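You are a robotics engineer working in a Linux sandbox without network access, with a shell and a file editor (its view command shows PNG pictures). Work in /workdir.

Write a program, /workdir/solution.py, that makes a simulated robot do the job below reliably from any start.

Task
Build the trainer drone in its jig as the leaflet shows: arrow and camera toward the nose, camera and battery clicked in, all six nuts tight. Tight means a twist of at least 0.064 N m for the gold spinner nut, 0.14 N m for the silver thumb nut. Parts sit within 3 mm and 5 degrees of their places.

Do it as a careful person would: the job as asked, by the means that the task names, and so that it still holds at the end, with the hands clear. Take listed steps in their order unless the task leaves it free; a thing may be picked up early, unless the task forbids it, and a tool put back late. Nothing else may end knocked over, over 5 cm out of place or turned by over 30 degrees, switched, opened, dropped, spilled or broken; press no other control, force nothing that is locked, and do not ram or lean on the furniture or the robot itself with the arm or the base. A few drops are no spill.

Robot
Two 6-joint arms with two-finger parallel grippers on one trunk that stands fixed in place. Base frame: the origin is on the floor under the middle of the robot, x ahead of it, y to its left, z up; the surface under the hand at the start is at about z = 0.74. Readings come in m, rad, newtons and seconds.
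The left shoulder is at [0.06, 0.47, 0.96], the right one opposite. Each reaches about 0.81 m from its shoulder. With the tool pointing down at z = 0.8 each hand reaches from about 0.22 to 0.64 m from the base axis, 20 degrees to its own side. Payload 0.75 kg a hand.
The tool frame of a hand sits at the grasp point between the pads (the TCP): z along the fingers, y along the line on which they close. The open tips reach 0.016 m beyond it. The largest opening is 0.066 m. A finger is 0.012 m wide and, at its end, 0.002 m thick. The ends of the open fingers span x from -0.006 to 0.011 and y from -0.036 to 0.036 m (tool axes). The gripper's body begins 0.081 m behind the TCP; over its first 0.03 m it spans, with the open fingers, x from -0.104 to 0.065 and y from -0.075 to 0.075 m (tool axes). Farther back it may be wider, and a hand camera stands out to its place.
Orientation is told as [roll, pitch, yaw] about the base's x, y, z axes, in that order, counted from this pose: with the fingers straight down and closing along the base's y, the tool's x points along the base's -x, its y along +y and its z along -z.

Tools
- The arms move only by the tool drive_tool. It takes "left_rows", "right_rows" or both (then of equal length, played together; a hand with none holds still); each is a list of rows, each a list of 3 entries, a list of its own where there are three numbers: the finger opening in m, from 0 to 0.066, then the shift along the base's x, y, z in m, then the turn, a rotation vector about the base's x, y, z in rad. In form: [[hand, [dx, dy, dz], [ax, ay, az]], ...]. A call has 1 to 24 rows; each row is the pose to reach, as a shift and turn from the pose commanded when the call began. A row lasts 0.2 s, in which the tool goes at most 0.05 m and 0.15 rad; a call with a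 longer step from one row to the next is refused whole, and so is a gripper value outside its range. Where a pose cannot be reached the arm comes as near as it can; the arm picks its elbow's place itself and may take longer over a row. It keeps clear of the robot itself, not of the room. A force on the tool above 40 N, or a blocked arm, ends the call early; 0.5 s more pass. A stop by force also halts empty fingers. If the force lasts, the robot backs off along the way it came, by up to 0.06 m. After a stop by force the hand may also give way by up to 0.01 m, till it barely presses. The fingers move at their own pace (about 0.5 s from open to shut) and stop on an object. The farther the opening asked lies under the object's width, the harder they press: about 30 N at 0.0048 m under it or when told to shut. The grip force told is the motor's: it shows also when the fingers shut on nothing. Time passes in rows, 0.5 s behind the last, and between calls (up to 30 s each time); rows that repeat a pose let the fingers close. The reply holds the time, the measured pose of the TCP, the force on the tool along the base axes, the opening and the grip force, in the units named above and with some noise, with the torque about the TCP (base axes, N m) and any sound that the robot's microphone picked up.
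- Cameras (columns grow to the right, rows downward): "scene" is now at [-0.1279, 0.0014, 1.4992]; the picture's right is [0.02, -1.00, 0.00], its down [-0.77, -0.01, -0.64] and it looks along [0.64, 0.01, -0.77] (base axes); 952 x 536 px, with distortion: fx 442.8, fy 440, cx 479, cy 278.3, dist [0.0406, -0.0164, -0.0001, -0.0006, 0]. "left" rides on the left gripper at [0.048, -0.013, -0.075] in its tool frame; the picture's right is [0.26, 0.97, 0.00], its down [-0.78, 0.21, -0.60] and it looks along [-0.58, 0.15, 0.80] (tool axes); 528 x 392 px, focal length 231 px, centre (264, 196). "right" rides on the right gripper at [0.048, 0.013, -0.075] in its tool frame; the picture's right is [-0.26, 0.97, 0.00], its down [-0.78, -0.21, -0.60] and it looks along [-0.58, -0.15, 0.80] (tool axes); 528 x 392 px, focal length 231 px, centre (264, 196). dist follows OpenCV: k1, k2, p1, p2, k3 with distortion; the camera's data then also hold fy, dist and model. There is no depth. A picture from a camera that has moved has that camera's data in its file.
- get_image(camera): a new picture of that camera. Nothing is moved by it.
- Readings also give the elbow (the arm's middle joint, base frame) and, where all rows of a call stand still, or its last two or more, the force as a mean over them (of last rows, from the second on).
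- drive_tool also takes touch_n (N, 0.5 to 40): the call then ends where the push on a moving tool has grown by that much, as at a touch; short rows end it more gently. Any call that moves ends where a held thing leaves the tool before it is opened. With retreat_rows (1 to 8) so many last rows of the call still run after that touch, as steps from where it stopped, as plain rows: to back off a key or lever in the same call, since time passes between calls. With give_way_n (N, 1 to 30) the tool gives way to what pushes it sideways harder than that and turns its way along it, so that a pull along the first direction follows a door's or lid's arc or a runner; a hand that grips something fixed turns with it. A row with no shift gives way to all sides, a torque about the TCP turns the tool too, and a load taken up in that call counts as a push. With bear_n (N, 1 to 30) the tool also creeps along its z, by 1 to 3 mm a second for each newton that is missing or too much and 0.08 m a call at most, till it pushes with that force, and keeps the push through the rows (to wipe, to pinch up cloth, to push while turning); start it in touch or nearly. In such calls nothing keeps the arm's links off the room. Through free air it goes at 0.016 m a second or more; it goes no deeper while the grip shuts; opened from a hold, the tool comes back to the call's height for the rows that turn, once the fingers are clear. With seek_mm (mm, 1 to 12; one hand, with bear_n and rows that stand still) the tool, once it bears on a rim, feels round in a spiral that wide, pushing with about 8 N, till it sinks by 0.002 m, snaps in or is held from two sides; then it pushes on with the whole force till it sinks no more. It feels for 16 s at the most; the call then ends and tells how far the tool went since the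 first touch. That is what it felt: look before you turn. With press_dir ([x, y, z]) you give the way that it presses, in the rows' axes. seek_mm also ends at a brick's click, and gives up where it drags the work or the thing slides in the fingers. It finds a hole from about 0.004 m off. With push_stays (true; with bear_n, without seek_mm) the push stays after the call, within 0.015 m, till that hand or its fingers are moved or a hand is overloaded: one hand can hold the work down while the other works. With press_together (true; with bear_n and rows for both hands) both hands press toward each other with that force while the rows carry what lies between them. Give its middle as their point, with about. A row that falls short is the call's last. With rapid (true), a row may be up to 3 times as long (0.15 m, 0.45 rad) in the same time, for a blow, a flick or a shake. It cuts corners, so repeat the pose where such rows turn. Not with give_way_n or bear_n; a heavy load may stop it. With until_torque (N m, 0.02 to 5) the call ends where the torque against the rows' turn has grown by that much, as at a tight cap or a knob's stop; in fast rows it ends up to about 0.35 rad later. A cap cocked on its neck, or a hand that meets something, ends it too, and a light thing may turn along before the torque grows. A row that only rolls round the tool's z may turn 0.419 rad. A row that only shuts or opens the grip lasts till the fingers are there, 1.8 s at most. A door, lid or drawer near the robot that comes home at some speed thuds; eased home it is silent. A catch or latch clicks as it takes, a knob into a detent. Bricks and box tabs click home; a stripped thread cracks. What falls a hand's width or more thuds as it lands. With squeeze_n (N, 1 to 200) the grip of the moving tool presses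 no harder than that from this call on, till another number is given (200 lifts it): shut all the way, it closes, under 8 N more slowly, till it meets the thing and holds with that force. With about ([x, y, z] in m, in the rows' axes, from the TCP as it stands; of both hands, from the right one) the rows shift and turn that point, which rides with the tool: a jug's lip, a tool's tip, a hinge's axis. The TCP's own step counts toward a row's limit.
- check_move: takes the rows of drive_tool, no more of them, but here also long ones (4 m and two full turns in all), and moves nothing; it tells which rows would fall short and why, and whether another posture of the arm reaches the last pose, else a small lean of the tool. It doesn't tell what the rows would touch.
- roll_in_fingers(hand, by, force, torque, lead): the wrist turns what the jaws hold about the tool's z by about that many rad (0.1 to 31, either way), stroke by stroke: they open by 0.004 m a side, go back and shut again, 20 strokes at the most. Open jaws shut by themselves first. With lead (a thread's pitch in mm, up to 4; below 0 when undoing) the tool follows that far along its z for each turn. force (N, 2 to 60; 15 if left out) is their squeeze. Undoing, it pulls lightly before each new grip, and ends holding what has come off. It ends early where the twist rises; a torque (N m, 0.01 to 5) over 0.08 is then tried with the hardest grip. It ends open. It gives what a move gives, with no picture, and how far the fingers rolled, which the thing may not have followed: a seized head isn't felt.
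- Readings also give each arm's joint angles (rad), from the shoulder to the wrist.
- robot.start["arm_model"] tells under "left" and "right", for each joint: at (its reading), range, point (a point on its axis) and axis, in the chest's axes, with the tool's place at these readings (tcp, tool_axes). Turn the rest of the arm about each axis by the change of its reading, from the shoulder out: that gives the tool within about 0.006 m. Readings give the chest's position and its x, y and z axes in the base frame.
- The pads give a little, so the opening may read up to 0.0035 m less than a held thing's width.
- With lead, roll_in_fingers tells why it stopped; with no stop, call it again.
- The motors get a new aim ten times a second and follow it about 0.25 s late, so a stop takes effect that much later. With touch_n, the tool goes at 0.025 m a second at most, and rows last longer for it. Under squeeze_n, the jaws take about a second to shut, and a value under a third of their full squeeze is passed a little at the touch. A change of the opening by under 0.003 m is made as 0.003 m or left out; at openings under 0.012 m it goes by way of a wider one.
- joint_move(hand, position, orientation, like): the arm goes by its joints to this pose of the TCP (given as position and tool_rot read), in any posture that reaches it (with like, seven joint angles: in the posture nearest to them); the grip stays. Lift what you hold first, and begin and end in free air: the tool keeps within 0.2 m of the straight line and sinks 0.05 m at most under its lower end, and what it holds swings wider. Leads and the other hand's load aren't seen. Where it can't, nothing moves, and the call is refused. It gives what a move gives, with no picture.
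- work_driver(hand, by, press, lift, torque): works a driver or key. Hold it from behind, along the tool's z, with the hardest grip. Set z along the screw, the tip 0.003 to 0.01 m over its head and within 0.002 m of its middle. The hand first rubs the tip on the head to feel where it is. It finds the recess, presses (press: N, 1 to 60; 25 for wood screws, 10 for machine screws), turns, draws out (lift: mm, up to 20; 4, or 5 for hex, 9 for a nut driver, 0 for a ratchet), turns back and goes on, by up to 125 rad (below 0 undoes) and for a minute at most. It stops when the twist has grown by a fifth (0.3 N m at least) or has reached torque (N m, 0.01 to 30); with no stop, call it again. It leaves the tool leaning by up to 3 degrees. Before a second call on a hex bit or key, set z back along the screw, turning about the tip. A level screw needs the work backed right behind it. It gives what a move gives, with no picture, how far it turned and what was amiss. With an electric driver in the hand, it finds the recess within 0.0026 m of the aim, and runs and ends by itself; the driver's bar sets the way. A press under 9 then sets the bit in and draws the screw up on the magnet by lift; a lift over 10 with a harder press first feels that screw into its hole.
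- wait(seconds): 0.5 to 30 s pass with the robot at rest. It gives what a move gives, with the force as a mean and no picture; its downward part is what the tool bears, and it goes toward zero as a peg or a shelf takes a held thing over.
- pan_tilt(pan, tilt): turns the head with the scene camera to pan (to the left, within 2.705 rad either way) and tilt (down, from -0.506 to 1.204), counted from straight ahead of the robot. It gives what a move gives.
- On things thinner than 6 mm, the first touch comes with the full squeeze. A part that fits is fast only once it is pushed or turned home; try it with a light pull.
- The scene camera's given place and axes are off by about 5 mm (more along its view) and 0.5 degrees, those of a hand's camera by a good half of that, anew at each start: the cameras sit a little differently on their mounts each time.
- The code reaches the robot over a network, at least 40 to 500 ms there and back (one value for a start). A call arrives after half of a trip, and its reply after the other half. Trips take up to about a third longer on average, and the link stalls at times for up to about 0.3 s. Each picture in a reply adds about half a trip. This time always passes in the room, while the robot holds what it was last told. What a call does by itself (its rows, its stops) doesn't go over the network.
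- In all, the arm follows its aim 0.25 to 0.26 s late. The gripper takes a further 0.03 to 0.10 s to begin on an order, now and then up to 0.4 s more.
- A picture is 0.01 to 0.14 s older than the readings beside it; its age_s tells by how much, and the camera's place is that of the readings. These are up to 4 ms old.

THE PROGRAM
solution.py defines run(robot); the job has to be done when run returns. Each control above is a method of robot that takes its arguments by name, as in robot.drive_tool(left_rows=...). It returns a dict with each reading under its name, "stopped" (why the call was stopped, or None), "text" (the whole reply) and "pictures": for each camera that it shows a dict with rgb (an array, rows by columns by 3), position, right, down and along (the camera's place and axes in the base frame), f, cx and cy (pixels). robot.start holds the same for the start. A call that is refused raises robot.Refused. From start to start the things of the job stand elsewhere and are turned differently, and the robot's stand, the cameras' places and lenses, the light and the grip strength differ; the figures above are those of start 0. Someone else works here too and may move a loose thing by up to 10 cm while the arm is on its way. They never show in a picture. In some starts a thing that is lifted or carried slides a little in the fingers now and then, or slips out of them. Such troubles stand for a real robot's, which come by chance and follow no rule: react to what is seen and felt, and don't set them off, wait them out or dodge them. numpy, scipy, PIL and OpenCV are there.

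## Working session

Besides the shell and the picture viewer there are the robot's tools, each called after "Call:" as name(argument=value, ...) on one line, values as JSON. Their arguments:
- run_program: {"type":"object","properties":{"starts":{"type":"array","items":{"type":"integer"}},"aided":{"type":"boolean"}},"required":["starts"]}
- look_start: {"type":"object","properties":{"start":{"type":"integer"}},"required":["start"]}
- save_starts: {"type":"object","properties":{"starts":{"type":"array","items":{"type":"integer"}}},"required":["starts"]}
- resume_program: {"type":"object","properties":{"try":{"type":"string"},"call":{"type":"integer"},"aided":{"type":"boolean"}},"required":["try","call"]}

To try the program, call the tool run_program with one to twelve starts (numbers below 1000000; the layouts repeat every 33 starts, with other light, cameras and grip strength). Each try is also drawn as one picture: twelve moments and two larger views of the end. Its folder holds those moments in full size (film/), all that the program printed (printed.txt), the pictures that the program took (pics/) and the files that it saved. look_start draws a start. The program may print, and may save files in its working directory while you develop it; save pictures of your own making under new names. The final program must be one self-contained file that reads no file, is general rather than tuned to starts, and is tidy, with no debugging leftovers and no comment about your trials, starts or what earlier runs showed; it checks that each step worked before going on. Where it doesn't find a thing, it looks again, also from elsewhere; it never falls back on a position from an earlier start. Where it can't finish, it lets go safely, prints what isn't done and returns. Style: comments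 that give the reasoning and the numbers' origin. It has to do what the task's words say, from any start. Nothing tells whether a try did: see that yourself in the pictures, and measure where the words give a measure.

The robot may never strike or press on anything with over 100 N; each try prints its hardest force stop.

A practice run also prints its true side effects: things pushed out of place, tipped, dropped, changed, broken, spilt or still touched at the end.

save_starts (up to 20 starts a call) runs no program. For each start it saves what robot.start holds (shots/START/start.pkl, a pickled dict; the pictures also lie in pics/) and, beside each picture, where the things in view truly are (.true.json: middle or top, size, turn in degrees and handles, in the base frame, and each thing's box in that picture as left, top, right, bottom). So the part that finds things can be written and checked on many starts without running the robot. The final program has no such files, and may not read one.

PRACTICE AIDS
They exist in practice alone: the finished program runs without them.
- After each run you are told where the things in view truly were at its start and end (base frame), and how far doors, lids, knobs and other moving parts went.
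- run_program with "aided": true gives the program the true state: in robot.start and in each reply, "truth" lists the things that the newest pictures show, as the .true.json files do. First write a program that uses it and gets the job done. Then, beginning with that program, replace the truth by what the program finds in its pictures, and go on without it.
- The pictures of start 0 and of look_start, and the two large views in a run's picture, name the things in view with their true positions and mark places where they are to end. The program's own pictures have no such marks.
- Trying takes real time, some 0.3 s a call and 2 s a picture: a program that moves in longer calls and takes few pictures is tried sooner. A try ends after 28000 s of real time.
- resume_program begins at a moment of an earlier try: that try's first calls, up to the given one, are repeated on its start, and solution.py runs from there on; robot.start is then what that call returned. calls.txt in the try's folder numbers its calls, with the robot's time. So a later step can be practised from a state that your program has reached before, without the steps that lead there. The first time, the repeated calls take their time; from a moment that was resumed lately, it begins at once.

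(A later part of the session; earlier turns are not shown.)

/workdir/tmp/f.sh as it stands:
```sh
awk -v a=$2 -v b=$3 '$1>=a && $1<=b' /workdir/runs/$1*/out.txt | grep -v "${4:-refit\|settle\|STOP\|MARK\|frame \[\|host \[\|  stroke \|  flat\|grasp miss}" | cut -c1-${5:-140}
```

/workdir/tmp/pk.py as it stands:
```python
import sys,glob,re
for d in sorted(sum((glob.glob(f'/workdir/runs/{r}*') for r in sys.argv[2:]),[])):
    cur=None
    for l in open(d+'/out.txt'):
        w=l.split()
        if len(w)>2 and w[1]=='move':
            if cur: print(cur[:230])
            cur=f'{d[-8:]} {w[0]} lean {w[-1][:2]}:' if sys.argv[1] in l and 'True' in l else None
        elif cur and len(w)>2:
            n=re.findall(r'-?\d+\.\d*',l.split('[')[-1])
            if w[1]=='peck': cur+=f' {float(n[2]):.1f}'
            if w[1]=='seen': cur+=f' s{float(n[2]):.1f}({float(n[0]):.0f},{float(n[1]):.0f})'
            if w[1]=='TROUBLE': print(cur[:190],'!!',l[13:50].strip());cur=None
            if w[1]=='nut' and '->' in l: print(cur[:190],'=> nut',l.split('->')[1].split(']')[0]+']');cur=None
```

View /workdir/tmp/m.png

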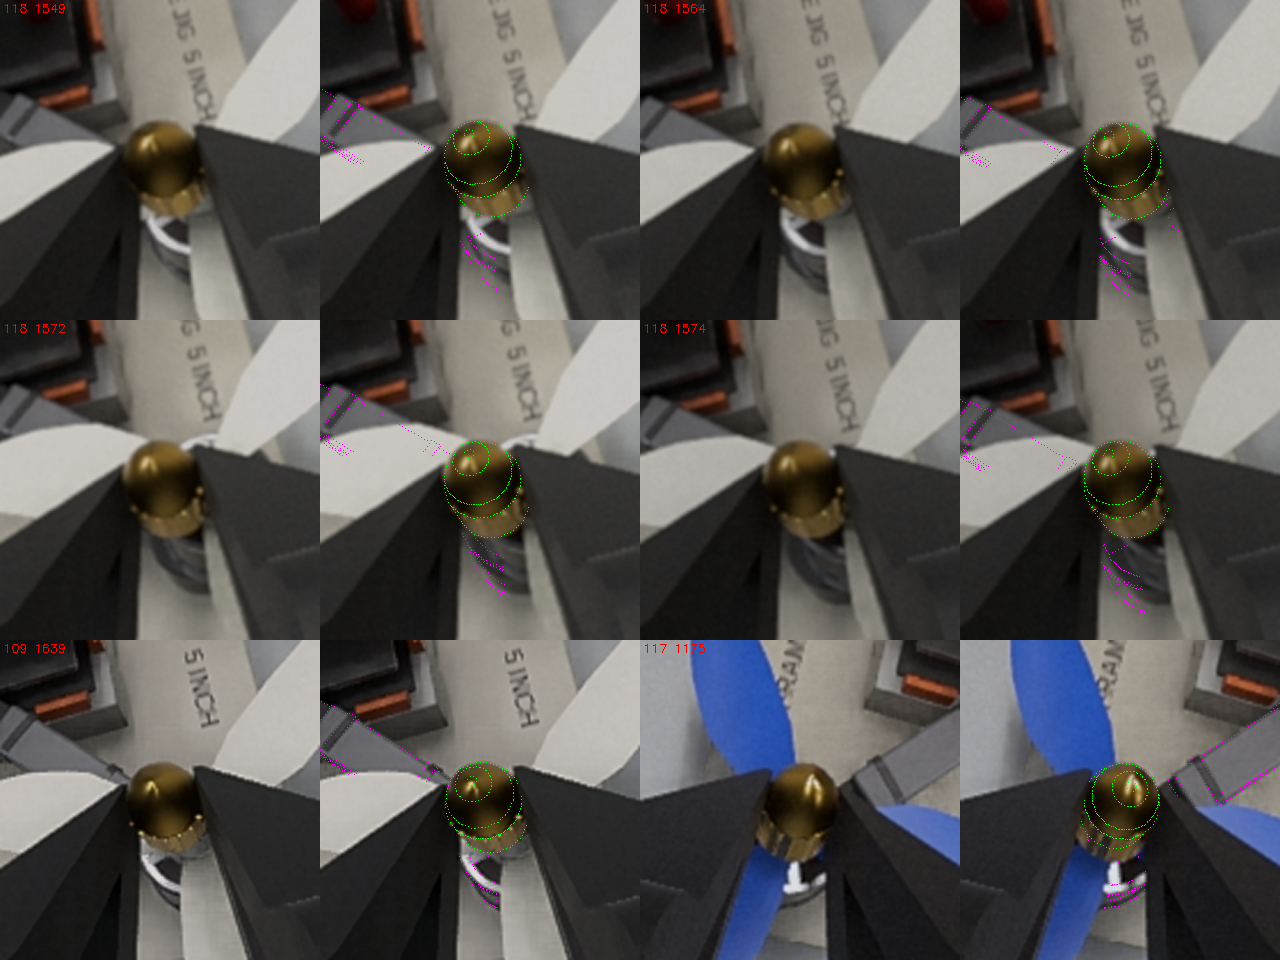

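```bash
cd /workdir; python tmp/pk.py thumb 040 041 | cut -c1-170 | sed 's/=> nut.*//'; bash tmp/f.sh 041_start109 1625 1745 'settle|refit|frame \[|  flat|MARK|slid|in hand|host|bear' 110 | awk '!/peck/ || $3%2==0' | head -50
```

```text
start101 446 lean 42: 0.3 s0.6(0,1) 
start101 517 lean 17: 1.4 s1.7(0,1) 
start102 606 lean 36: 7.7 7.7 7.7 7.8 s8.0(3,-2) 8.0 8.1 8.0 7.9 s8.1(1,-2) 1.1 s0.3(1,0) 
start102 762 lean 3.: !! the thumb nut cannot be brought there
start102 785 lean 17: 8.9 1.3 s2.9(1,1) 2.8 s2.7(1,1) 
start103 537 lean 23: 0.8 s0.7(0,0) 
start103 614 lean 30: 7.4 1.8 s1.7(2,-1) 1.1 s1.2(1,-0) 
start104 406 lean 23: 2.2 s2.7(2,-2) 2.6 s2.2(2,-1) 2.4 s2.4(2,-1) 2.3 s2.7(2,-2) 2.7 s2.1(2,-1) 3.1 2.3 s2.3(2,-1) 
start104 503 lean 18: 1.9 s1.5(0,-1) 
start105 557 lean 48: -0.2 s-0.0(1,-1) 
start105 681 lean 23: 8.5 8.4 8.1 8.1 s8.4(2,-2) 8.4 8.3 8.8 8.6 s8.8(2,-2) 8.9 1.4 s1.6(1,3) 2.1 s2.2(2,2) 2.7 s2.1(1,2) 
start106 430 lean 5.: 0.5 s0.5(1,1) 0.7 s0.4(1,1) 
start106 499 lean 11: 0.4 s0.7(-0,1) 
start107 499 lean 35: 1.4 s1.6(1,-0) 
start107 580 lean 18: 3.0 2.5 s2.5(1,-2) 2.4 s2.7(2,-1) 2.7 s3.0(2,-2) 3.0 3.0 2.9 2.6 s2.4(1,-1) 
start108 532 lean 23: 7.6 7.7 2.7 s2.2(3,1) 1.1 s1.4(2,-0) 
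start108 636 lean 12: 1.2 s1.3(-1,-1) 
start109 453 lean 35: 1.9 s3.7(1,-3) 2.0 s1.5(-0,-2) 1.5 s0.8(0,-2) 
start109 555 lean 29: 7.2 7.0 0.3 s0.9(-1,-1) 
start111 485 lean 30: 7.1 -0.2 s-0.1(1,1) 
start111 564 lean 35: !! the thumb nut cannot be brought there
start111 597 lean 18: 6.4 5.2 -0.4 s0.6(-0,-1) 
start112 537 lean 29: 1.2 s1.7(-1,-1) 
start112 622 lean 29: 7.2 2.4 s1.1(0,0) 
start114 447 lean 29: 0.7 s0.5(0,0) 
start114 523 lean 5.: 6.3 5.5 -0.1 s-0.1(-0,-2) 
start115 599 lean 35: -0.5 s-0.7(0,1) 
start116 542 lean 35: 7.8 2.2 s2.3(2,-0) 2.0 s2.1(0,0) 
start116 639 lean 5.: 6.9 1.2 s1.7(-0,-0) 
start117 514 lean 23: 7.9 5.6 0.3 s1.5(1,-1) 
start117 597 lean 11: 7.4 7.3 7.3 7.5 s7.7(2,-1) 0.7 s1.0(-1,1) 
start118 569 lean 18: 7.8 7.6 7.5 7.5 s8.4(3,2) 8.5 0.9 s1.6(1,0) 
start118 656 lean 41: 2.0 s2.4(1,-0) 
start119 429 lean 17: 6.8 -0.5 s-0.4(-1,-0) 
start119 500 lean 41: 1.4 s1.6(0,1) 
start120 435 lean 29: 5.9 5.7 6.2 5.8 s5.5(0,2) 5.7 5.4 5.5 4.6 s5.2(4,2) 5.9 6.2 6.3 6.2 s5.7(0,2) 5.3 5.6 5.0 3.7 s4.1(-1,-2) 4.5 4.2 5.7 6.1 s6.2(3,-0) 6.0 4.6 4.4 4.9
start120 506 lean 14: 1.0 s1.1(0,1) 
start120 618 lean 12: 7.1 7.2 7.2 7.1 s7.7(2,-1) 7.3 0.1 s0.5(-1,-0) 
1625 inspect spinner nut [0.9 -1.0 -0.9 | 0.0 1.8 0.0] 0.70 foot -1.00 tilt 0.01 at [ 0.351 -0.001  0.746]
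1625    flat 0.70 foot -1.12
1625 move spinner nut right 1.86 True [582.9 -84.4 804.0 | -0.3 0.1 177.5] hold [0.  0.  6.5] lean 42.01
1627 refit [1.3 -1.6 -0.8 | -0.0 -1.2 0.0] 0.68 132.00 0.69 0.70
1629 refit [1.3 -0.9 -0.0 | -0.0 -1.1 -0.0] 0.55 244.95 0.55 0.70
1629   settle [ 0.58  -0.99  -1.635]
1630   settle [-1.327  0.161 -0.489]
1631 grasp miss [0.3 -0.4 -0.1 | 0.2 0.2 0.3]
1632 closed 12.40 of 13.80 [0.2 -0.6 0.3 | 0.2 0.2 0.3]
1634 in hand [-0.2 0.1 0.6 | 0.0 0.2 0.2] 0.55 12.40
1634    slid [0.5 0.3 -0.3 | 0.0 0.0 0.5] 0.53
1634 MARK held clock 3986 cpu 190 wall 2257 step 17
1637 in hand [0.1 0.2 0.3 | 0.0 0.0 0.1] 0.57 12.40
1637    slid [0.4 0.2 -0.2 | -0.0 0.1 0.1] 0.55
1637 frame [2.2 0.8 1.2 | 0.2 0.2 0.1] 0.45 5360.17
1637 host [0.3 -0.3 -0.0 | -0.0 0.0 0.4] 0.72 218.72
1639 in hand [0.1 0.1 0.4 | 0.0 0.1 0.1] 0.55 12.40
1639    slid [0.4 0.2 -0.1 | 0.0 0.2 0.1] 0.54
1639 frame [1.9 0.8 1.3 | 0.2 0.1 0.1] 0.44 4903.30
1639 host [0.4 -0.2 -0.0 | -0.0 0.0 0.5] 0.71 242.68
1640 peck 0 [0. 0.] [2.8 0.3 3. ]
1642 peck 2 [-0.25 -0.25] [ 2.6 -0.   2.8]
1644 in hand [0.1 0.1 0.3 | 0.0 0.0 0.0] 0.57 12.40
1644    slid [0.4 0.2 -0.2 | -0.0 0.1 0.1] 0.56
1644 frame [2.3 1.0 1.3 | 0.2 0.1 0.2] 0.42 4820.01
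1644 host [0.4 -0.0 -0.0 | -0.0 0.0 0.9] 0.69 190.80
1644 seen [ 1.7 -0.3  3.2]
1645 peck 4 [-0.5 -1. ] [ 1.4 -0.8  3.3]
1647 peck 6 [0.  1.5] [2.3 0.4 3. ]
1649 in hand [0.1 0.1 0.4 | -0.0 0.0 -0.0] 0.55 12.20
1649    slid [0.3 0.2 -0.1 | -0.0 0.1 -0.0] 0.54
1649 frame [1.8 -0.2 0.9 | 0.4 0.2 -0.1] 0.40 4858.22
1649 host [0.4 -0.2 -0.0 | -0.0 0.0 0.9] 0.64 193.98
1649 seen [1.7 0.  3.3]
1650 peck 8 [-1.25  1.  ] [1.9 0.5 3.3]
1652 peck 10 [-1.75 -0.25] [2.  0.5 3.2]
1654 in hand [0.2 0.1 0.1 | 0.0 -0.1 0.1] 0.56 12.40
1654    slid [0.4 0.2 -0.3 | 0.0 0.1 0.1] 0.54
1654 frame [2.1 0.7 1.3 | 0.1 0.1 0.1] 0.45 4800.77
1654 host [0.4 0.4 0.0 | -0.0 0.0 0.6] 0.56 204.00
1654 seen [2.  0.7 3.1]
1655 peck 12 [-0.5 -2. ] [ 1.4 -0.6  3. ]
1657 peck 14 [-2.   -0.75] [ 1.5 -0.3  3.1]
1659 in hand [0.2 0.1 0.2 | 0.0 -0.0 0.0] 0.57 12.20
1659    slid [0.4 0.2 -0.2 | 0.0 0.1 0.0] 0.56
1659 frame [1.8 0.5 0.7 | 0.4 0.3 0.0] 0.43 5044.97
1659 host [0.6 0.2 -0.0 | -0.0 0.0 0.6] 0.63 191.71
1659 seen [ 2.1 -0.2  3.6]
1660 peck 16 [-2.25  0.75] [ 1.5 -0.4  3.5]
1662 peck 18 [-1.5 -2. ] [ 1.1 -0.4  3.7]
```

```bash
cd /workdir; bash tmp/f.sh 041_start109 1669 2200 'settle\|refit\|frame \[\|  flat\|MARK\|slid\|in hand\|host\|bear\|peck\|seen\|   match\|  stroke \|grasp\|closed' 120 | head -70; bash tmp/f.sh 041_start109 1860 1946 'frame \[\|match' 120 | head -30
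```

```text
1669 TROUBLE the spinner nut does not go in 
1675 set down [1.1 1.3 1.0 | -0.1 -0.0 0.2]
1684 frame raised 2.72 [-0.8 -0.5 1.7 | 0.5 0.5 -0.3] 0.56
1693 frame raised 4.03 [-1.3 -0.6 2.6 | 0.1 0.9 -0.5] 0.53
1702 frame raised 3.18 [-0.3 -0.9 2.6 | 0.1 0.4 -0.3] 0.51
1707 TROUBLE the frame does not lie flat in the jig 
1713 frame raised 2.64 [-0.4 -0.6 1.8 | 0.2 0.5 -0.2] 0.55
1722 frame raised 2.14 [-0.7 -0.6 1.2 | 0.5 0.4 -0.1] 0.57
1729 inspect spinner nut [1.9 -0.9 -2.5 | -8.4 -1.9 3.3] 0.68 foot -0.85 tilt 8.34 at [ 0.49  -0.137  0.747]
1729 move spinner nut right 2.26 True [582.9 -84.4 804.0 | -0.3 0.1 177.5] hold [0.  0.  6.5] lean 42.11
1755 down [-1.6 -1.3 1.0 | -0.5 0.3 0.1]
1757 stroke right 56.00 lean -32.00  pad 8.69
1760 nut 5.52 -> [-1.5  0.2  6.1] 
1764 nut 6.09 -> [-2.2 -0.6  5.5] 
1775 nut 5.10 -> [-3.  -2.4  4.6] 
1775   again [ 0.666  2.423 -0.09 ]
1811 nut 2.97 -> [-3.5 -3.2  3. ] 
1844 nut 1.29 -> [-5.1 -4.1  1. ] 
1861 nut 0.19 -> [-5.  -4.1  0.5] 
1862 stroke right 48.00 lean -32.00 firm pad 8.69
1864 nut 0.50 -> [-2.7 -1.8  0.5] 
1868 nut 0.51 -> [-3.7 -2.2  1.4] 
1889 nut 0.60 -> [-5.  -3.1  1.5] 
1904 nut 0.89 -> [-5.2 -3.4  1.5] 
1916   FEEL [-0.15  0.06  0.   -0.18 -0.06  0.15]
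1929 nut 0.42 -> [-5.3 -3.6  1.5] 
1941   FEEL [-0.14 -0.06  0.14 -0.1   0.09  0.08]
1946 TIGHT 3.24 
1946 TROUBLE the spinner nut is not down on its seat 
1955 frame raised 2.99 [-0.9 -1.0 1.8 | 0.5 0.6 -0.7] 0.57
1964 frame raised 3.15 [-0.8 -0.7 2.4 | 0.0 0.5 -0.5] 0.54
1973 frame raised 3.11 [-1.0 -0.4 1.8 | 0.5 0.7 -0.3] 0.55
1978 TROUBLE the frame does not lie flat in the jig 
1985 frame raised 3.01 [-0.9 -0.6 2.0 | 0.3 0.6 -0.2] 0.56
1994 frame raised 2.46 [-0.8 -0.4 1.4 | 0.4 0.6 -0.2] 0.57
2003 frame raised 3.33 [-0.9 -0.5 2.2 | 0.3 0.6 -0.3] 0.56
2008 TROUBLE the frame does not lie flat in the jig 
2015 frame raised 2.52 [-0.8 -0.5 1.4 | 0.4 0.6 -0.3] 0.59
2024 frame raised 2.93 [-0.8 -0.4 1.8 | 0.4 0.6 -0.3] 0.55
2033 frame raised 2.62 [-0.8 -0.4 1.5 | 0.4 0.6 -0.2] 0.57
2033 stroke right 56.00 lean -32.00  pad 8.69
2038 nut 3.24 -> [-4.8 -1.4  2.5] 
2042 nut 2.54 -> [-3.4 -2.   1.2] 
2042   again [-2.932 -0.397 -0.85 ]
2064 nut 0.26 -> [-3.4 -2.3  1.1] 
2065 stroke right 48.00 lean -32.00 firm pad 8.69
2067 nut 1.08 -> [-3.1 -1.8  0.7] 
2071 nut 0.74 -> [-4.1 -2.1  1.8] 
2092 nut 0.91 -> [-5.  -3.4  2. ] 
2113 nut 1.13 -> [-4.9 -3.3  2.1] 
2122 nut 1.79 -> [-4.4 -2.8  2. ] 
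2134   FEEL [-0.12 -0.12  0.05 -0.1  -0.04 -0.04]
2147 nut 0.93 -> [-4.9 -3.5  1.9] 
2159   FEEL [-0.1  -0.   -0.15  0.08  0.15  0.13]
2164 TIGHT 3.98 
2164 TROUBLE the spinner nut is not down on its seat 
2173 frame raised 2.65 [-0.8 -1.0 1.5 | 0.4 0.6 -0.6] 0.59
2182 frame raised 2.89 [-0.9 -0.6 1.9 | 0.3 0.6 -0.4] 0.54
2191 frame raised 3.27 [-1.1 -0.4 1.9 | 0.4 0.8 -0.3] 0.54
2196 TROUBLE the frame does not lie flat in the jig 
2196 END rss 325 cpu 210.15 clock 5578.20 wall 3180.31
1861 nut 0.19 -> [-5.  -4.1  0.5] 
1862 stroke right 48.00 lean -32.00 firm pad 8.69
1864 nut 0.50 -> [-2.7 -1.8  0.5] 
1868 nut 0.51 -> [-3.7 -2.2  1.4] 
1869   stroke 19 [-0.5 -0.7  0.2] [ 1.2 -1.  -0.2] 13.10 19.50 tz 0.06 -0.02 0.09
1871   stroke 19 [-0.1 -0.3  0.5] [ 1.4 -1.1  0.1] 13.10 18.60 tz 0.14 0.06 0.08
1873   stroke 19 [-0.1 -0.2  0.5] [ 1.6 -1.3 -0.2] 13.10 19.20 tz 0.03 0.17 -0.14
1875   stroke 19 [ 0.7 -0.5 -0.8] [ 0.5 -1.2 -1.3] 13.10 17.80 tz -0.03 -0.05 0.02
1877   stroke 19 [-0.  -0.6 -0.5] [-0.  -1.5 -1. ] 13.10 18.90 tz 0.02 0.08 -0.06
1879   stroke 19 [ 0.3 -0.2  0.2] [ 1.1 -1.4 -0.5] 13.10 18.20 tz -0.00 0.11 -0.11
1881   stroke 19 [ 0.  -0.5 -0.5] [ 0.5 -1.4 -1.1] 13.10 18.50 tz 0.01 -0.02 0.03
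1883   stroke 19 [0.  0.1 0.1] [ 0.7 -1.7  0.1] 13.10 19.20 tz 0.00 0.13 -0.13
1885   stroke 19 [-0.4  0.1  0.4] [ 1.  -1.7 -0. ] 13.10 19.10 tz 0.07 -0.05 0.12
1889 nut 0.60 -> [-5.  -3.1  1.5] 
1890   stroke 19 [ 0.2  0.8 -0.6] [ 0.7 -1.  -1.1] 13.10 18.10 tz -0.00 0.15 -0.15
1892   stroke 19 [ 0.3  0.2 -0.8] [ 0.1 -1.1 -1. ] 13.10 18.40 tz 0.04 0.05 -0.01
1894   stroke 19 [-0.1  0.3  0.6] [ 1. -1.  0.] 13.10 18.50 tz 0.09 0.15 -0.06
1896   stroke 19 [-1.2  0.5 -0.1] [ 0.8 -1.  -0.5] 13.10 18.20 tz 0.19 0.12 0.06
1898   stroke 19 [ 0.3  0.  -0.1] [ 1.7 -0.9 -0.1] 13.10 17.80 tz 0.02 0.15 -0.13
1900   stroke 19 [ 0.5 -0.4 -0.2] [ 1.7 -0.9 -0.4] 13.10 17.90 tz 0.02 -0.04 0.06
1904 nut 0.89 -> [-5.2 -3.4  1.5] 
1905   stroke 19 [-0.6  0.6  0.9] [ 0.2 -0.8  0.6] 13.10 19.00 tz -0.01 0.14 -0.15
1907   stroke 19 [-1.2  0.1  0.3] [ 0.9 -0.8  0.1] 13.10 18.20 tz 0.20 0.14 0.06
1909   stroke 19 [0.1 0.4 0.8] [1.1 0.  0.1] 12.80 17.10 tz 0.09 0.09 0.00
1911   stroke 19 [ 0.2  0.  -0.1] [ 0.6 -0.3 -0.7] 13.10 17.80 tz -0.01 0.17 -0.18
1913   stroke 19 [-0.4  0.3 -0.4] [-0.5 -1.  -1. ] 13.10 17.70 tz 0.07 0.14 -0.06
1915   stroke 19 [ 0.2  0.2 -0.9] [ 1.3 -0.3 -0.7] 12.80 17.10 tz 0.09 -0.06 0.15
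1916   FEEL [-0.15  0.06  0.   -0.18 -0.06  0.15]
1917   stroke 19 [-0.3  0.5  0.4] [ 1.2 -0.8 -0.4] 13.10 19.00 tz 0.01 0.13 -0.13
1919   stroke 19 [-0.8  0.5 -0.2] [ 1.5 -0.9 -0.5] 13.10 19.20 tz 0.04 -0.04 0.08
```

```bash
cd /workdir; for s in 111 112 114 116 117 118 119 120; do echo == $s; grep -h "TIGHT\|FEEL\|true up\|frame raised\| stroke [lr].*firm" runs/041_start$s/out.txt | sed 's/ *\[.*|.*//; s/  */ /g' | awk '{ $1=""; printf "%s;", $0; if ($2=="TIGHT") printf "\n"}' | sed 's/ stroke//g; s/frame raised/fr/g; s/\.00//g; s/firm pad//' | cut -c1-260; echo; done; grep -h "bear 12" runs/041*/out.txt | awk '$6+0>850{printf "%s ", $6}' | tr -d ']' | cut -c1-1200
```

```text
== 111
 fr 0.92; right 48 lean -8  7.17; FEEL [-0.14 -0.03 0.17 -0.06 0. 0.12]; fr 1.83; fr 1.56; right 48 lean -8 firm pad 7.17; FEEL [-0.03 0.22 0.12 -0.02 0.05 0.18]; TIGHT -0.33 ([0.453, -0.1], 0.806, -111.0, 0);
 right 48 lean 28  11.50; FEEL [ 0.18 0. -0.09 0.51 0.1 -0.16]; TIGHT -0.32 ([0.557, -0.1], 0.806, -81.0, 0);
 right 48 lean -8  7.17; FEEL [0.04 0.08 0.17 0.1 0.15 0.12]; TIGHT -0.14 ([0.453, -0.1], 0.806, -111.0, 0);
 fr 3.25; fr 1.54; left 48 lean -48  9.22; FEEL [-0.25 -0.07 -0.26 0.13 -0.26 0.02]; FEEL [ 0.11 -0.25 -0.28 0.23 -0. -0.3 ]; TIGHT 0.15;
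 right 48 lean -16  7.76; FEEL [ 0. 0.02 0.04 -0.08 0.07 -0.03]; FEEL [-0.03 0.15 0.16 0.04 -0.01 0.07]; TIGHT 0.84;
 right 48 lean -8  7.17; FEEL [-0.02 -0.07 -0.07 -0.05 -0.11 -0. ]; FEEL [-0.06 0.04 0.01 -0.02 0.04 0.01]; FEEL [ 0.02 -0.07 0.03 -0.04 -0.12 -0.07]; TIGHT 0.27;
 right 48 lean 0  6.50; FEEL [ 0.12 0.06 0.04 0.05 -0.13 -0.07]; FEEL [ 0.05 -0. 0.07 0.27 0. 0.12]; TIGHT 1.69;
 true up -1.89; true up -0.45; true up -3.61; true up -2.32; true up 3.60; true up 1.42; fr 3.61; fr 3.03; fr 3.29; fr 3.04; fr 1.86;

== 112
 right 48 lean -8  7.17; FEEL [0.07 0.08 0.18 0.03 0.16 0.28]; TIGHT 1.13 ([0.453, -0.049], 0.806, -19.0, 0);
 right 40 lean -40  12.01; FEEL [ 0.26 0.31 -0.11 0.28 0.27 0. ]; TIGHT 0.35 ([0.558, -0.05], 0.806, -69.0, 0);
 right 48 lean -8  7.17; FEEL [0.1 0.15 0.18 0.1 0.07 0.24]; TIGHT 1.19 ([0.453, -0.049], 0.806, -19.0, 0);
 left 48 lean -40  9.01; FEEL [-0.07 0.03 -0.04 0.07 -0.04 -0.03]; FEEL [-0.03 -0.15 -0.07 0.19 0.19 -0.03]; TIGHT -0.21;
 right 48 lean -24  8.27; FEEL [ 0.04 -0.04 0.12 -0.09 0.08 0.02]; TIGHT 1.10;
 fr 1.31; fr 7.78; fr 7.27; fr 9.14; fr 8.06; fr 10.06; fr 8; fr 9.32; fr 10.29; fr 7.49; fr 4.24; fr 9.53; fr 7.96; fr 6.49; fr 6.56; fr 8.63; fr 7.01; fr 9.24; fr 9.14; fr 9.26; fr 8.26; fr 9.37; fr 8.05; fr 8.59; fr 7.40;

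== 114
 left 48 lean -32  10.19; FEEL [0.01 0.08 0.1 0.04 0.2 0.31]; TIGHT 0.65 ([0.453, 0.05], 0.806, -26.0, 0);
 left 48 lean -40  12.01; fr 1.31; left 48 lean -40 firm pad 12.01; fr 0.95; left 48 lean -40 firm pad 12.01; FEEL [-0. 0.5 0.34 0. 0.02 0.45]; TIGHT 0.16 ([0.557, 0.05], 0.806, 146.0, 0);
 left 48 lean -32  10.19; FEEL [0.1 0.34 0.31 0.15 0.14 0.2 ]; TIGHT 0.57 ([0.453, 0.05], 0.806, -26.0, 0);
 fr 2.42; fr 1.77; fr 7.68; fr 4.86; fr 3.62; fr 5.05; fr 5.14; fr 3.83; fr 5.98; fr 4.56; fr 5.27; fr 4.01; fr 4.50; fr 5.63; fr 2.59; fr 4.96; fr 4.10; fr 2.77; fr 3.40; fr 4.83; fr 4.66; fr 3.52; fr 5.23; fr 4.42; fr 2.97; fr 4.88; fr 5.53; fr 5.43; fr 4.14

== 116
 left 48 lean -28  10; FEEL [0.03 0.14 0.27 0.35 0.22 0.15]; TIGHT 0.90 ([0.453, 0.05], 0.806, -167.0, 0);
 left 48 lean 36  11.87; FEEL [ 0.1 -0.12 -0.01 0.08 0.09 0.04]; FEEL [-0.09 0.13 0.23 0.01 -0.05 0.06]; FEEL [-0.07 0.03 0.05 -0.19 -0.03 -0.01]; TIGHT 0.74 ([0.557, 0.05], 0.806, 119.0, 0);
 left 48 lean -28  10; FEEL [ 0.11 0.2 0.06 0.15 0.13 -0.01]; TIGHT 0.25 ([0.453, 0.05], 0.806, -169.0, 0);
 fr 2.18; fr 6.41; fr 1.16; fr 4.85; fr 6.01; fr 6.31; fr 4.53; fr 6.70; fr 5.75; fr 5.21; fr 6.53; fr 6.52; fr 5.75; fr 5.54; fr 5.33; fr 3.92; fr 5.14; fr 2.48; fr 1.91; fr 3.02; fr 5.57; fr 6.23; fr 6.17; fr 6.25; fr 5.81; fr 6.10; fr 2.21; fr 4.16; fr 5.98

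== 117
 left 48 lean -4  6.84; FEEL [ 0.07 0.15 0.23 -0.01 0.12 0.24]; TIGHT 0.45 ([0.453, 0.05], 0.806, -112.0, 0);
 left 48 lean 44  12.13; FEEL [0.18 0.34 0.19 0.26 0.22 0.05]; TIGHT 0.27 ([0.557, 0.05], 0.806, -37.0, 0);
 left 48 lean -4  6.84; FEEL [0.01 0.17 0.3 0.05 0.16 0.26]; TIGHT 0.58 ([0.453, 0.05], 0.806, -112.0, 0);
 left 48 lean -20  8.03; FEEL [ 0.03 0. -0.03 -0.1 -0.06 0.01]; fr 1.62; left 48 lean -20 firm pad 8.03; FEEL [-0.05 -0.01 0.07 0.11 0.08 0.1 ]; TIGHT 0.92;
 right 48 lean -40  9.01; FEEL [ 0.13 0.02 -0.17 0. -0.15 -0.08]; FEEL [ 0.27 -0.16 -0.18 0.17 -0.07 -0.04]; TIGHT 1.55 ([0.589, -0.042], 0.799, -140.0, 0);
 left 48 lean 0  6.50; FEEL [ 0.13 0.06 0.08 -0.02 0.06 0.19]; TIGHT -0.43;
 left 44 lean -36  8.87; FEEL [-0.05 0.07 0.01 0.04 -0.13 0.03]; FEEL [0.01 0.06 0.09 0.14 0.16 0.08]; TIGHT -0.36;
 true up -6.48; true up 0.96; true up -4.38; true up 2.26; true up 0.36; true up -5.82; true up -0.90; fr 2.89; fr 3.23; fr 4.89; fr 3.97; fr 4.44; fr 5.03; fr 3.43; fr 3.33; fr 3.07; fr 2.85; fr 2.97; fr 3.56; fr 4.48; fr 4.70; fr 3.98; fr 5.27; fr 2.98; fr 2

== 118
 right 48 lean 0  8; FEEL [0.38 0. 0.19 0.32 0. 0.13]; TIGHT 1.09 ([0.453, -0.1], 0.806, 90.0, 0);
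 right 48 lean 28  11.50; FEEL [0.08 0.08 0.44 0.21 0.21 0.35]; TIGHT 0.58 ([0.557, -0.1], 0.806, 166.0, 0);
 right 48 lean 0  8; FEEL [ 0.35 0.14 0.05 0.31 -0.01 0.14]; TIGHT 1.20 ([0.453, -0.1], 0.806, 90.0, 0);
 fr 2.10; fr 1.44; left 48 lean -48  9.22; FEEL [-0.03 -0.12 -0.04 0.24 0.04 -0.11]; FEEL [-0.16 -0.27 -0.17 0.05 -0.15 0.12]; FEEL [ 0.05 0.16 0.27 0.09 -0.02 0.16]; TIGHT 0.89;
 fr 1.25; fr 1.10; fr 1.82; fr 1.16; fr 1.23; fr 1.04; fr 1.45; fr 1.63; fr 0.90; fr 1.42; fr 0.77; fr 1.33; fr 1.36; fr 1.14;

== 119
 right 44 lean 0  8; FEEL [ 0.18 0.22 -0.1 0.38 0.15 -0.02]; TIGHT 0.50 ([0.453, -0.1], 0.806, -169.0, 0);
 right 48 lean 20  9.53; FEEL [-0.06 0.09 0.12 -0.07 0.09 0.16]; FEEL [ 0.03 0.13 0.19 -0.06 0.05 0.27]; TIGHT 0.98 ([0.557, -0.1], 0.806, 128.0, 0);
 right 44 lean 0  8; FEEL [0.29 0.27 0.01 0.25 0.1 0.02]; TIGHT 0.71 ([0.453, -0.1], 0.806, -170.0, 0);
 left 44 lean -48  9.22; FEEL [-0.1 -0.27 -0.18 -0.08 -0.14 -0. ]; FEEL [ 0.21 -0.09 -0.16 0.13 -0.09 0.16]; TIGHT 0.07;
 right 48 lean -12  7.47; FEEL [ 0.05 0.13 -0.1 0.02 0.03 -0.1 ]; FEEL [ 0.08 0.07 0. -0. 0.17 -0. ]; TIGHT -0.08;
 fr 1.01; fr 1.57; right 48 lean -4  6.84; FEEL [ 0.11 0.01 -0.04 0.08 0.05 -0.09]; TIGHT 0.30;
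 right 48 lean 0  6.50; FEEL [ 0.11 0.13 -0.04 0.16 0.27 0.02]; TIGHT 0.57;
 true up -3.22; true up -0.12; true up 1.02; true up -0.98; true up 2.45; true up -1.71; fr 0.46;

== 120
 fr 0.59; left 48 lean 36  8.87; FEEL [-0.05 0.29 0.2 -0.15 0.14 0.17]; TIGHT 0.49 ([0.403, 0.0], 0.806, -58.0, 0);
 left 44 lean 40  12.01; FEEL [-0.05 0.07 0.23 0. 0.25 0.26]; TIGHT 0.60 ([0.507, 0.0], 0.806, -26.0, 0);
 left 48 lean 36  8.87; FEEL [-0.05 0.23 0.26 -0.04 0.21 0.31]; TIGHT 0.74 ([0.403, 0.0], 0.806, -58.0, 0);
 fr 1.15; fr 0.83; fr 1.16; fr 0.93; fr 1.82; fr 1.40; fr 0.74; fr 1.39; fr 0.87; fr 1.32; fr 1.02; fr 1.18; fr 0.63; fr 1.30; fr 1.31;

855.245 855.187 855.252 855.159 855.222 855.16 855.229 855.131 855.222 855.322 855.128 855.015 854.982 855.309 855.063 855.289 855.132 855.233 855.256 855.142 855.251 855.21 855.135 855.186 855.337 855.411 855.108 853.728 853.715 853.794 853.612 854.695 860.496 860.704 860.804 860.497 860.6 860.805 860.701 860.605 860.602 860.603 860.503 860.702 860.605 860.5 860.598 860.697 860.703 860.608 860.698 860.497 860.596 860.494 860.408 860.505 860.605 860.704 860.602 860.505 860.604 860.6 860.606 860.604 854.901 854.781 854.87 855.076 855.075 854.955 854.916 854.92 854.928 854.961 854.898 855.006 855.05 854.837 854.88 855.005 854.867 855. 855.001 854.873 855.024 855.24 855. 854.989 854.89 854.95 854.937 854.756 854.778 854.821 854.986 854.833 855.2 855.303 855.188 855.397 855.289 855.103 855.598 855.287 855.403 855.194 855.488 855.286 855.587 855.495 855.299 855.211 855.302 855.187 
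```

```bash
cd /workdir; bash tmp/f.sh 041_start110 262 379 'settle\|frame \[\|  flat\|MARK\|grasp' 150; grep -E "^(27|28|29)[0-9] " runs/041_start110/truth.txt | grep -o "^[0-9]* \|clamp[^;]*" | paste -s | cut -c1-900; python tmp/nv.py 041_start110 3 420 '028*sight' '0291*check'
```

```text
 262 PLACED red motor arm [-0.1 0.1 0.2 | 0.0 -0.0 -0.2] 0.54 free [-0.2 -0.1 0.7 | 0.9 0.1 -0.1] 0.55
 268 inspect clamp plate [-0.2 -0.3 1.1 | 0.3 0.1 -179.9] 0.78 foot 1.80 tilt 0.51 at [ 0.779 -0.343  0.758]
 268 move clamp plate right 2.67 True [550.3 -49.6 771.2 | -0.1 -0.0 -0.1] hold [-52.   0.  18.] lean 30.34
 271 refit [-0.4 -0.8 -0.2 | -0.1 -0.1 -0.2] 0.79 602.34 0.79 0.78
 273 refit [-0.1 -1.1 -0.4 | -0.1 0.0 -0.1] 0.73 1298.38 0.76 0.78
 275 closed 10.40 of 11.40 [1.3 1.9 0.0 | -0.1 0.5 0.3]
 277 in hand [0.9 0.1 -0.0 | -0.2 -0.1 1.3] 0.77 10.40
 277    slid [0.8 0.1 0.0 | -0.2 -0.0 1.3] 0.77
 277    slid [0.9 0.1 -0.0 | -0.2 -0.1 1.3] 0.77
 279 in hand [0.9 0.3 -0.3 | -0.4 0.0 -0.3] 0.25 10.30
 279    slid [0.9 0.5 -0.1 | -1.1 0.2 -1.1] 0.26
 279    slid [0.7 0.3 -7.1 | 2.4 -16.2 4.6] 0.36
 279 host [-0.2 0.1 0.0 | -0.0 0.0 -0.0] 0.27 37.02
 281 in hand [0.3 0.1 -0.8 | -0.1 -0.3 0.1] 0.37 10.30
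 281 host [0.9 -0.1 0.0 | 0.0 0.0 0.0] 0.40 243.27
 282 peck 0 [0. 0.] [ 0.7 -1.  37.3  0.7 -1.2 38. ]
 283 in hand [0.1 0.0 -0.2 | -0.0 0.0 0.4] 0.37 10.30
 283 host [0.1 -0.2 0.0 | -0.0 0.0 0.0] 0.47 259.02
 283 seen [ 1.8 -0.3 36.7  1.8 -0.7 38.2]
 284 down [6.9 -0.3 8.0 | 0.7 -1.2 -0.2]
 291 PLACED clamp plate [0.2 0.3 0.0 | -0.0 -0.0 0.1] 0.15 free [-0.0 -1.7 25.0 | -3.7 -3.8 -2.0] 0.24
 291 TROUBLE the clamp plate is not where it should be 
 379 search clamp plate 1 -> 1 []
 379 TROUBLE the clamp plate is nowhere to be seen 
270 	clamp plate [0.781, -0.345, 0.755] z[0.74, 0.771] y74.0 t0	271 	clamp plate [0.781, -0.345, 0.755] z[0.74, 0.771] y74.0 t0	272 	clamp plate [0.781, -0.345, 0.755] z[0.74, 0.771] y74.0 t0	273 	clamp plate [0.781, -0.345, 0.755] z[0.74, 0.771] y74.0 t0	274 	clamp plate [0.781, -0.345, 0.755] z[0.74, 0.771] y74.0 t0	275 	clamp plate [0.781, -0.347, 0.756] z[0.74, 0.771] y74.0 t0	276 	clamp plate [0.78, -0.346, 0.805] z[0.789, 0.821] y73.0 t0	277 	clamp plate [0.78, -0.346, 0.805] z[0.789, 0.821] y73.0 t0	278 	clamp plate [0.553, -0.056, 0.85] z[0.833, 0.866] y82.0 t1	279 	clamp plate [0.553, -0.056, 0.849] z[0.833, 0.866] y82.0 t1	280 	clamp plate [0.558, -0.051, 0.851] z[0.817, 0.885] y84.0 t17	281 	clamp plate [0.558, -0.051, 0.851] z[0.817, 0.885] y84.0 t18	282 	clamp plate [0.56, -0.054, 0.834] z[0.799, 0.868] y84.0 t18	283 	clamp plate [0.56, -0.054, 0.834] z[0.799, 0.868] y84.0 t
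5
```

View /workdir/tmp/m.png

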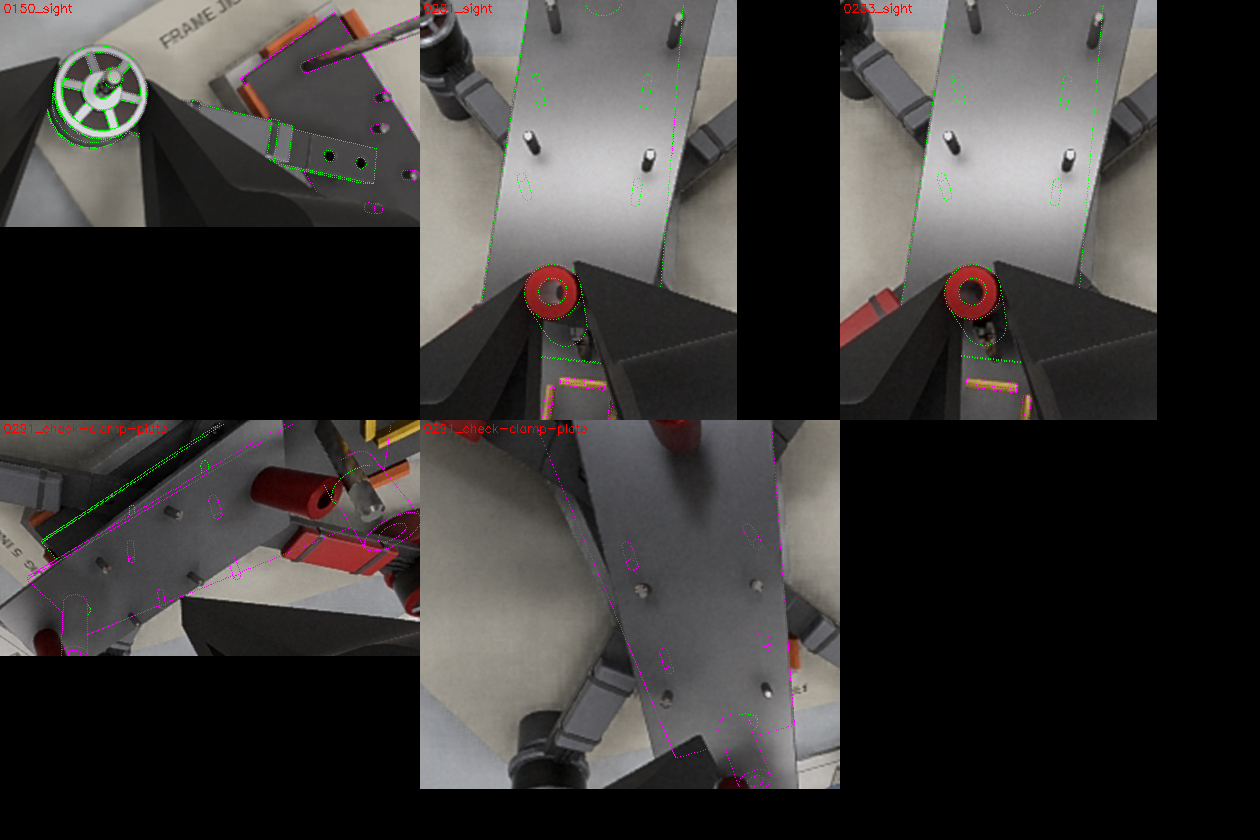

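```bash
cd /workdir/dev; sed -n '/^class Outline/,$p' view.py; sed -n '/^class Finder/,$p' find.py | grep -n "def \|\"\"\""
```

```text
class Outline:
    """Points along the edges of a shape that a view should show, and the image edges found across them."""

    def __init__(self, view, shape, T, others, most):
        eye = apply(inv(T), view.eye)
        front1, front2 = (((eye - shape.a) * n).sum(1) > 0 for n in (shape.n1, shape.n2))
        edge = np.flatnonzero((front1 != front2) | (front1 & shape.sharp))
        a, b = (view.pixels(apply(T, p[edge])) for p in (shape.a, shape.b))
        length = np.minimum(norm(b - a), 600.0) * np.all((np.maximum(a, b) > 0) & (np.minimum(a, b) < view.size), 1)
        ends = np.cumsum(length)
        step = max(1.5, ends[-1] / (3 * most))
        at = np.arange(step / 2, ends[-1], step)
        k = np.searchsorted(ends, at)
        edge, share = edge[k], 1 - (ends[k] - at) / length[k]
        points = shape.a[edge] + (shape.b - shape.a)[edge] * share[:, None]
        across = unit((b - a)[k] @ [[0, -1], [1, 0]])
        uv = view.pixels(apply(T, points))
        keep = np.flatnonzero(view.shows(uv))
        sides = np.vstack([uv[keep] + s * across[keep] for s in (-0.3, 0.3)])
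        _, body, solid, paint = (x.reshape(2, -1) for x in view.cast([(shape, T)] + others, sides))
        own = (body == 0) & (solid == shape.owner[edge[keep]])
        keep, paint = keep[own.any(0)], paint[:, own.any(0)]
        self.view, self.paints, self.step = view, paint, step
        self.edge, self.share = edge[keep], share[keep]
        self.points, self.uv, self.across = points[keep], uv[keep], across[keep]
        # A stripe of paint under 1.5 px wide blurs into its neighbours, and its edges count for little.
        wider = view.cast([(shape, T)] + others, np.vstack([self.uv + s * self.across for s in (-1.5, 1.5)]))[3]
        self.weight = CONTRAST[paint[0], paint[1]] * np.where((wider.reshape(2, -1) == paint).all(0), 1, 0.3)

    def search(self, reach):
        """Keeps, for each point, the few image edges within reach whose two sides suit its paints best."""
        offsets = np.arange(-2 * reach - 4, 2 * reach + 5) / 2
        line = self.uv[:, None] + offsets[:, None] * self.across[:, None]
        along = (self.across @ [[0, -1], [1, 0]])[:, None]
        profile = sum(self.view.colours(line + s * along) for s in (-1, 0, 1)) / 3
        slope = norm(profile[:, 5:-1] + profile[:, 4:-2] - profile[:, 2:-4] - profile[:, 1:-5]) / 2
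        before, here, after = slope[:, :-2], slope[:, 1:-1], slope[:, 2:]
        peak = (here > before) & (here >= after) & self.view.shows(line[:, 4:-4], 1)
        where = offsets[4:-4] + 0.25 * (after - before) / np.maximum(2 * here - before - after, 1e-6)
        behind, ahead = profile[:, 1:-7], profile[:, 7:-1]
        strength = (here / (0.15 + (behind + ahead).mean(2) / 2)) ** 2
        worth = peak * strength / (strength + 0.15 ** 2)
        worth *= suits(behind, self.paints[0][:, None]) * suits(ahead, self.paints[1][:, None])
        best = np.argsort(-worth, 1)[:, :4]
        self.worth, self.found = np.take_along_axis(worth, best, 1), np.take_along_axis(where, best, 1)
        self.found[self.worth == 0] = 0

    def pull(self, points, spread):
        """The mean gap from each projected point to the image edges near it, and the trust in it (0 to 1)."""
        gaps = self.found - ((self.view.pixels(points) - self.uv) * self.across).sum(1)[:, None]
        w = self.worth * np.exp(-0.5 * (gaps / spread) ** 2)
        total = w.sum(1)
        return (w * gaps).sum(1) / (total + 1e-9), total / (total + 0.15)

    def jacobian(self, points, centre):
        """How far the points move across their edges (px) for a shift and a turn about a centre."""
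        c = (points - self.view.eye) @ self.view.T[:3, :3]
        g = np.column_stack([self.across, -(self.across * c[:, :2]).sum(1) / c[:, 2]]) * self.view.f / c[:, 2:]
        g = g @ self.view.T[:3, :3].T
        return np.hstack([g, np.cross(points - centre, g)])


def fit(views, shape, T, others, sd, reaches=(6, 3, 2), most=300, prior=None, pivot=None):
    """Moves a shape from pose T onto the image edges.

    sd (shifts, then turns about the pivot, in the world's axes) is how far it may lie from the prior pose.
    Returns the pose, the share of its outline that was found, and that outline's length in px.
    """
    prior, pivot = T if prior is None else prior, shape.middle if pivot is None else pivot
    stiffness = np.diag(1 / np.square(sd))
    match = length = 0.0
    for reach in reaches:
        outlines = [o for o in (Outline(v, shape, T, others, most) for v in views) if len(o.uv) > 5]
        if not outlines:
            return T, 0.0, 0.0
        for o in outlines:
            o.search(reach)
        for spread in np.geomspace(0.6 * reach, max(0.6, 0.2 * reach), 5):
            centre = apply(T, pivot)
            away = np.r_[centre - apply(prior, pivot), turn_of(T[:3, :3] @ prior[:3, :3].T)]
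            H, g, match, length = stiffness.copy(), -stiffness @ away, 0.0, 0.0
            for o in outlines:
                points = apply(T, o.points)
                gap, trust = o.pull(points, spread)
                J = o.jacobian(points, centre)
                # Neighbouring points share their errors: some 6 px of edge count as one measurement.
                w = trust * o.weight * min(1.0, o.step / 6) / (0.7 * spread) ** 2
                H += J.T @ (J * w[:, None])
                g += J.T @ (gap * w)
                match += trust @ o.weight * o.step
                length += o.weight.sum() * o.step
            d = np.linalg.solve(H, g)
            T = shifted(turned(T, rot(d[3:]), centre), d[:3])
    return T, match / max(length, 1e-6), length
2:    """Tries a part at all places and turns in one view, with edges and paints smeared so that a near miss scores."""
4:    def __init__(self, view):
15:    def smeared(self, paint, reach):
25:    def lookup(self, points):
30:    def score(self, pattern, places, turns, reach):
31:        """The score of each place (rows) at each turn (columns); edges out of sight count for a little."""
43:    def guesses(self, kind, R, centre, span, count, lift=0.0, apart=0.5):
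44:        """The likeliest distinct poses of a kind that rests as R, with its key paint within span of a centre.
47:        """
```

```bash
cd /workdir; bash tmp/f.sh 041_start113 130 335 'settle\|frame \[\|  flat\|MARK\|grasp\|refit\|slid\|in hand\|closed' 150 | head -50
```

```text
 130 PLACED bottom plate [-0.0 0.1 -0.2 | -0.1 -0.0 -0.1] 0.68 free [0.0 0.1 -0.3 | -0.3 -0.1 -0.2] 0.68
 136 inspect grey motor arm [0.2 -0.0 -0.5 | 0.6 -0.6 0.1] 0.67 foot 0.06 tilt 0.80 at [ 0.418 -0.417  0.761]
 136 move grey motor arm right 5.32 False [402.7 -294.6 740.0 | 0.0 0.0 60.0] hold [62.   0.   6.5] lean 6.06
 147 set down [0.8 -0.7 -0.2 | -0.1 -0.0 -0.2]
 153 inspect grey motor arm [1.4 0.2 0.5 | -1.2 0.4 -0.4] 0.68 foot -0.74 tilt 1.24 at [ 0.441 -0.229  0.76 ]
 153 move grey motor arm right 5.32 False [402.7 -294.6 740.0 | 0.0 0.0 60.0] hold [62.   0.   6.5] lean 5.80
 165 set down [1.7 -0.9 -0.6 | -0.4 -0.5 -0.1]
 172 inspect grey motor arm [1.1 -0.1 0.4 | -0.8 0.3 -0.1] 0.68 foot -0.46 tilt 0.89 at [ 0.441 -0.229  0.761]
 172 move grey motor arm right 5.32 False [402.7 -294.6 740.0 | 0.0 0.0 60.0] hold [62.   0.   6.5] lean 5.85
 180 STOP drive_tool stopped in row 6 (right hand): the held thing left the tool; the commanded pose is now the measured one
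 180 TROUBLE the right hand was stopped: stopped in row 6 (right hand): the held thing left the tool; the commanded pose is now the measured one 
 190 search grey motor arm 1 -> 0 [(array([ 0.539, -0.546,  0.76 ]), np.float64(0.73)), (array([ 0.44 , -0.232,  0.761]), np.float64(0.73))]
 194 inspect grey motor arm [0.3 0.0 -0.4 | -0.3 -0.4 0.1] 0.69 foot -0.17 tilt 1.01 at [ 0.44  -0.231  0.761]
 194 move grey motor arm right 5.32 False [402.7 -294.6 740.0 | 0.0 0.0 60.0] hold [62.   0.   6.5] lean 6.12
 206 set down [0.6 -1.0 -0.3 | -0.2 -0.2 0.1]
 212 inspect grey motor arm [1.6 -0.5 0.9 | -1.2 0.5 -0.1] 0.69 foot -0.53 tilt 1.33 at [ 0.441 -0.229  0.761]
 212 move grey motor arm right 5.32 False [402.7 -294.6 740.0 | 0.0 0.0 60.0] hold [62.   0.   6.5] lean 6.20
 223 set down [1.1 0.4 0.0 | -0.1 -0.0 0.2]
 229 inspect grey motor arm [2.2 0.5 0.5 | -0.9 0.3 0.0] 0.69 foot -0.36 tilt 0.94 at [ 0.44  -0.228  0.761]
 229 move grey motor arm right 5.32 False [402.7 -294.6 740.0 | 0.0 0.0 60.0] hold [62.   0.   6.5] lean 6.14
 241 set down [1.1 -0.6 -0.3 | -0.1 -0.3 -0.0]
 247 inspect grey motor arm [1.9 -0.1 0.6 | -0.5 0.2 0.0] 0.67 foot -0.07 tilt 0.58 at [ 0.441 -0.228  0.761]
 247 move grey motor arm right 5.32 False [402.7 -294.6 740.0 | 0.0 0.0 60.0] hold [62.   0.   6.5] lean 6.12
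 257 set down [1.3 -0.4 -0.3 | -0.2 -0.3 -0.0]
 263 inspect grey motor arm [2.2 0.0 0.3 | -1.0 0.2 -0.1] 0.69 foot -0.48 tilt 1.02 at [ 0.441 -0.228  0.76 ]
 263 move grey motor arm right 5.32 False [402.7 -294.6 740.0 | 0.0 0.0 60.0] hold [62.   0.   6.5] lean 6.13
 275 set down [0.3 -0.7 0.2 | -0.1 0.1 -0.1]
 281 inspect grey motor arm [1.4 -0.2 0.4 | -0.8 0.3 -0.2] 0.69 foot -0.49 tilt 0.88 at [ 0.441 -0.229  0.76 ]
 281 move grey motor arm right 5.32 False [402.7 -294.6 740.0 | 0.0 0.0 60.0] hold [62.   0.   6.5] lean 6.15
 293 set down [0.5 -0.5 -0.2 | -0.2 -0.2 0.1]
 299 inspect grey motor arm [1.6 -0.2 0.4 | -0.7 0.4 -0.0] 0.68 foot -0.64 tilt 0.84 at [ 0.441 -0.228  0.76 ]
 299 move grey motor arm right 5.32 False [402.7 -294.6 740.0 | 0.0 0.0 60.0] hold [62.   0.   6.5] lean 6.16
 311 set down [0.7 0.5 -0.2 | 0.1 -0.3 0.1]
 317 inspect grey motor arm [1.5 1.1 0.4 | -0.8 0.0 0.0] 0.68 foot 0.23 tilt 0.83 at [ 0.44  -0.228  0.761]
 317 move grey motor arm right 5.32 False [402.7 -294.6 740.0 | 0.0 0.0 60.0] hold [62.   0.   6.5] lean 6.06
 328 set down [1.5 -0.7 -0.5 | -0.3 -0.3 -0.1]
 330 TROUBLE the grey motor arm does not get to its place 
```

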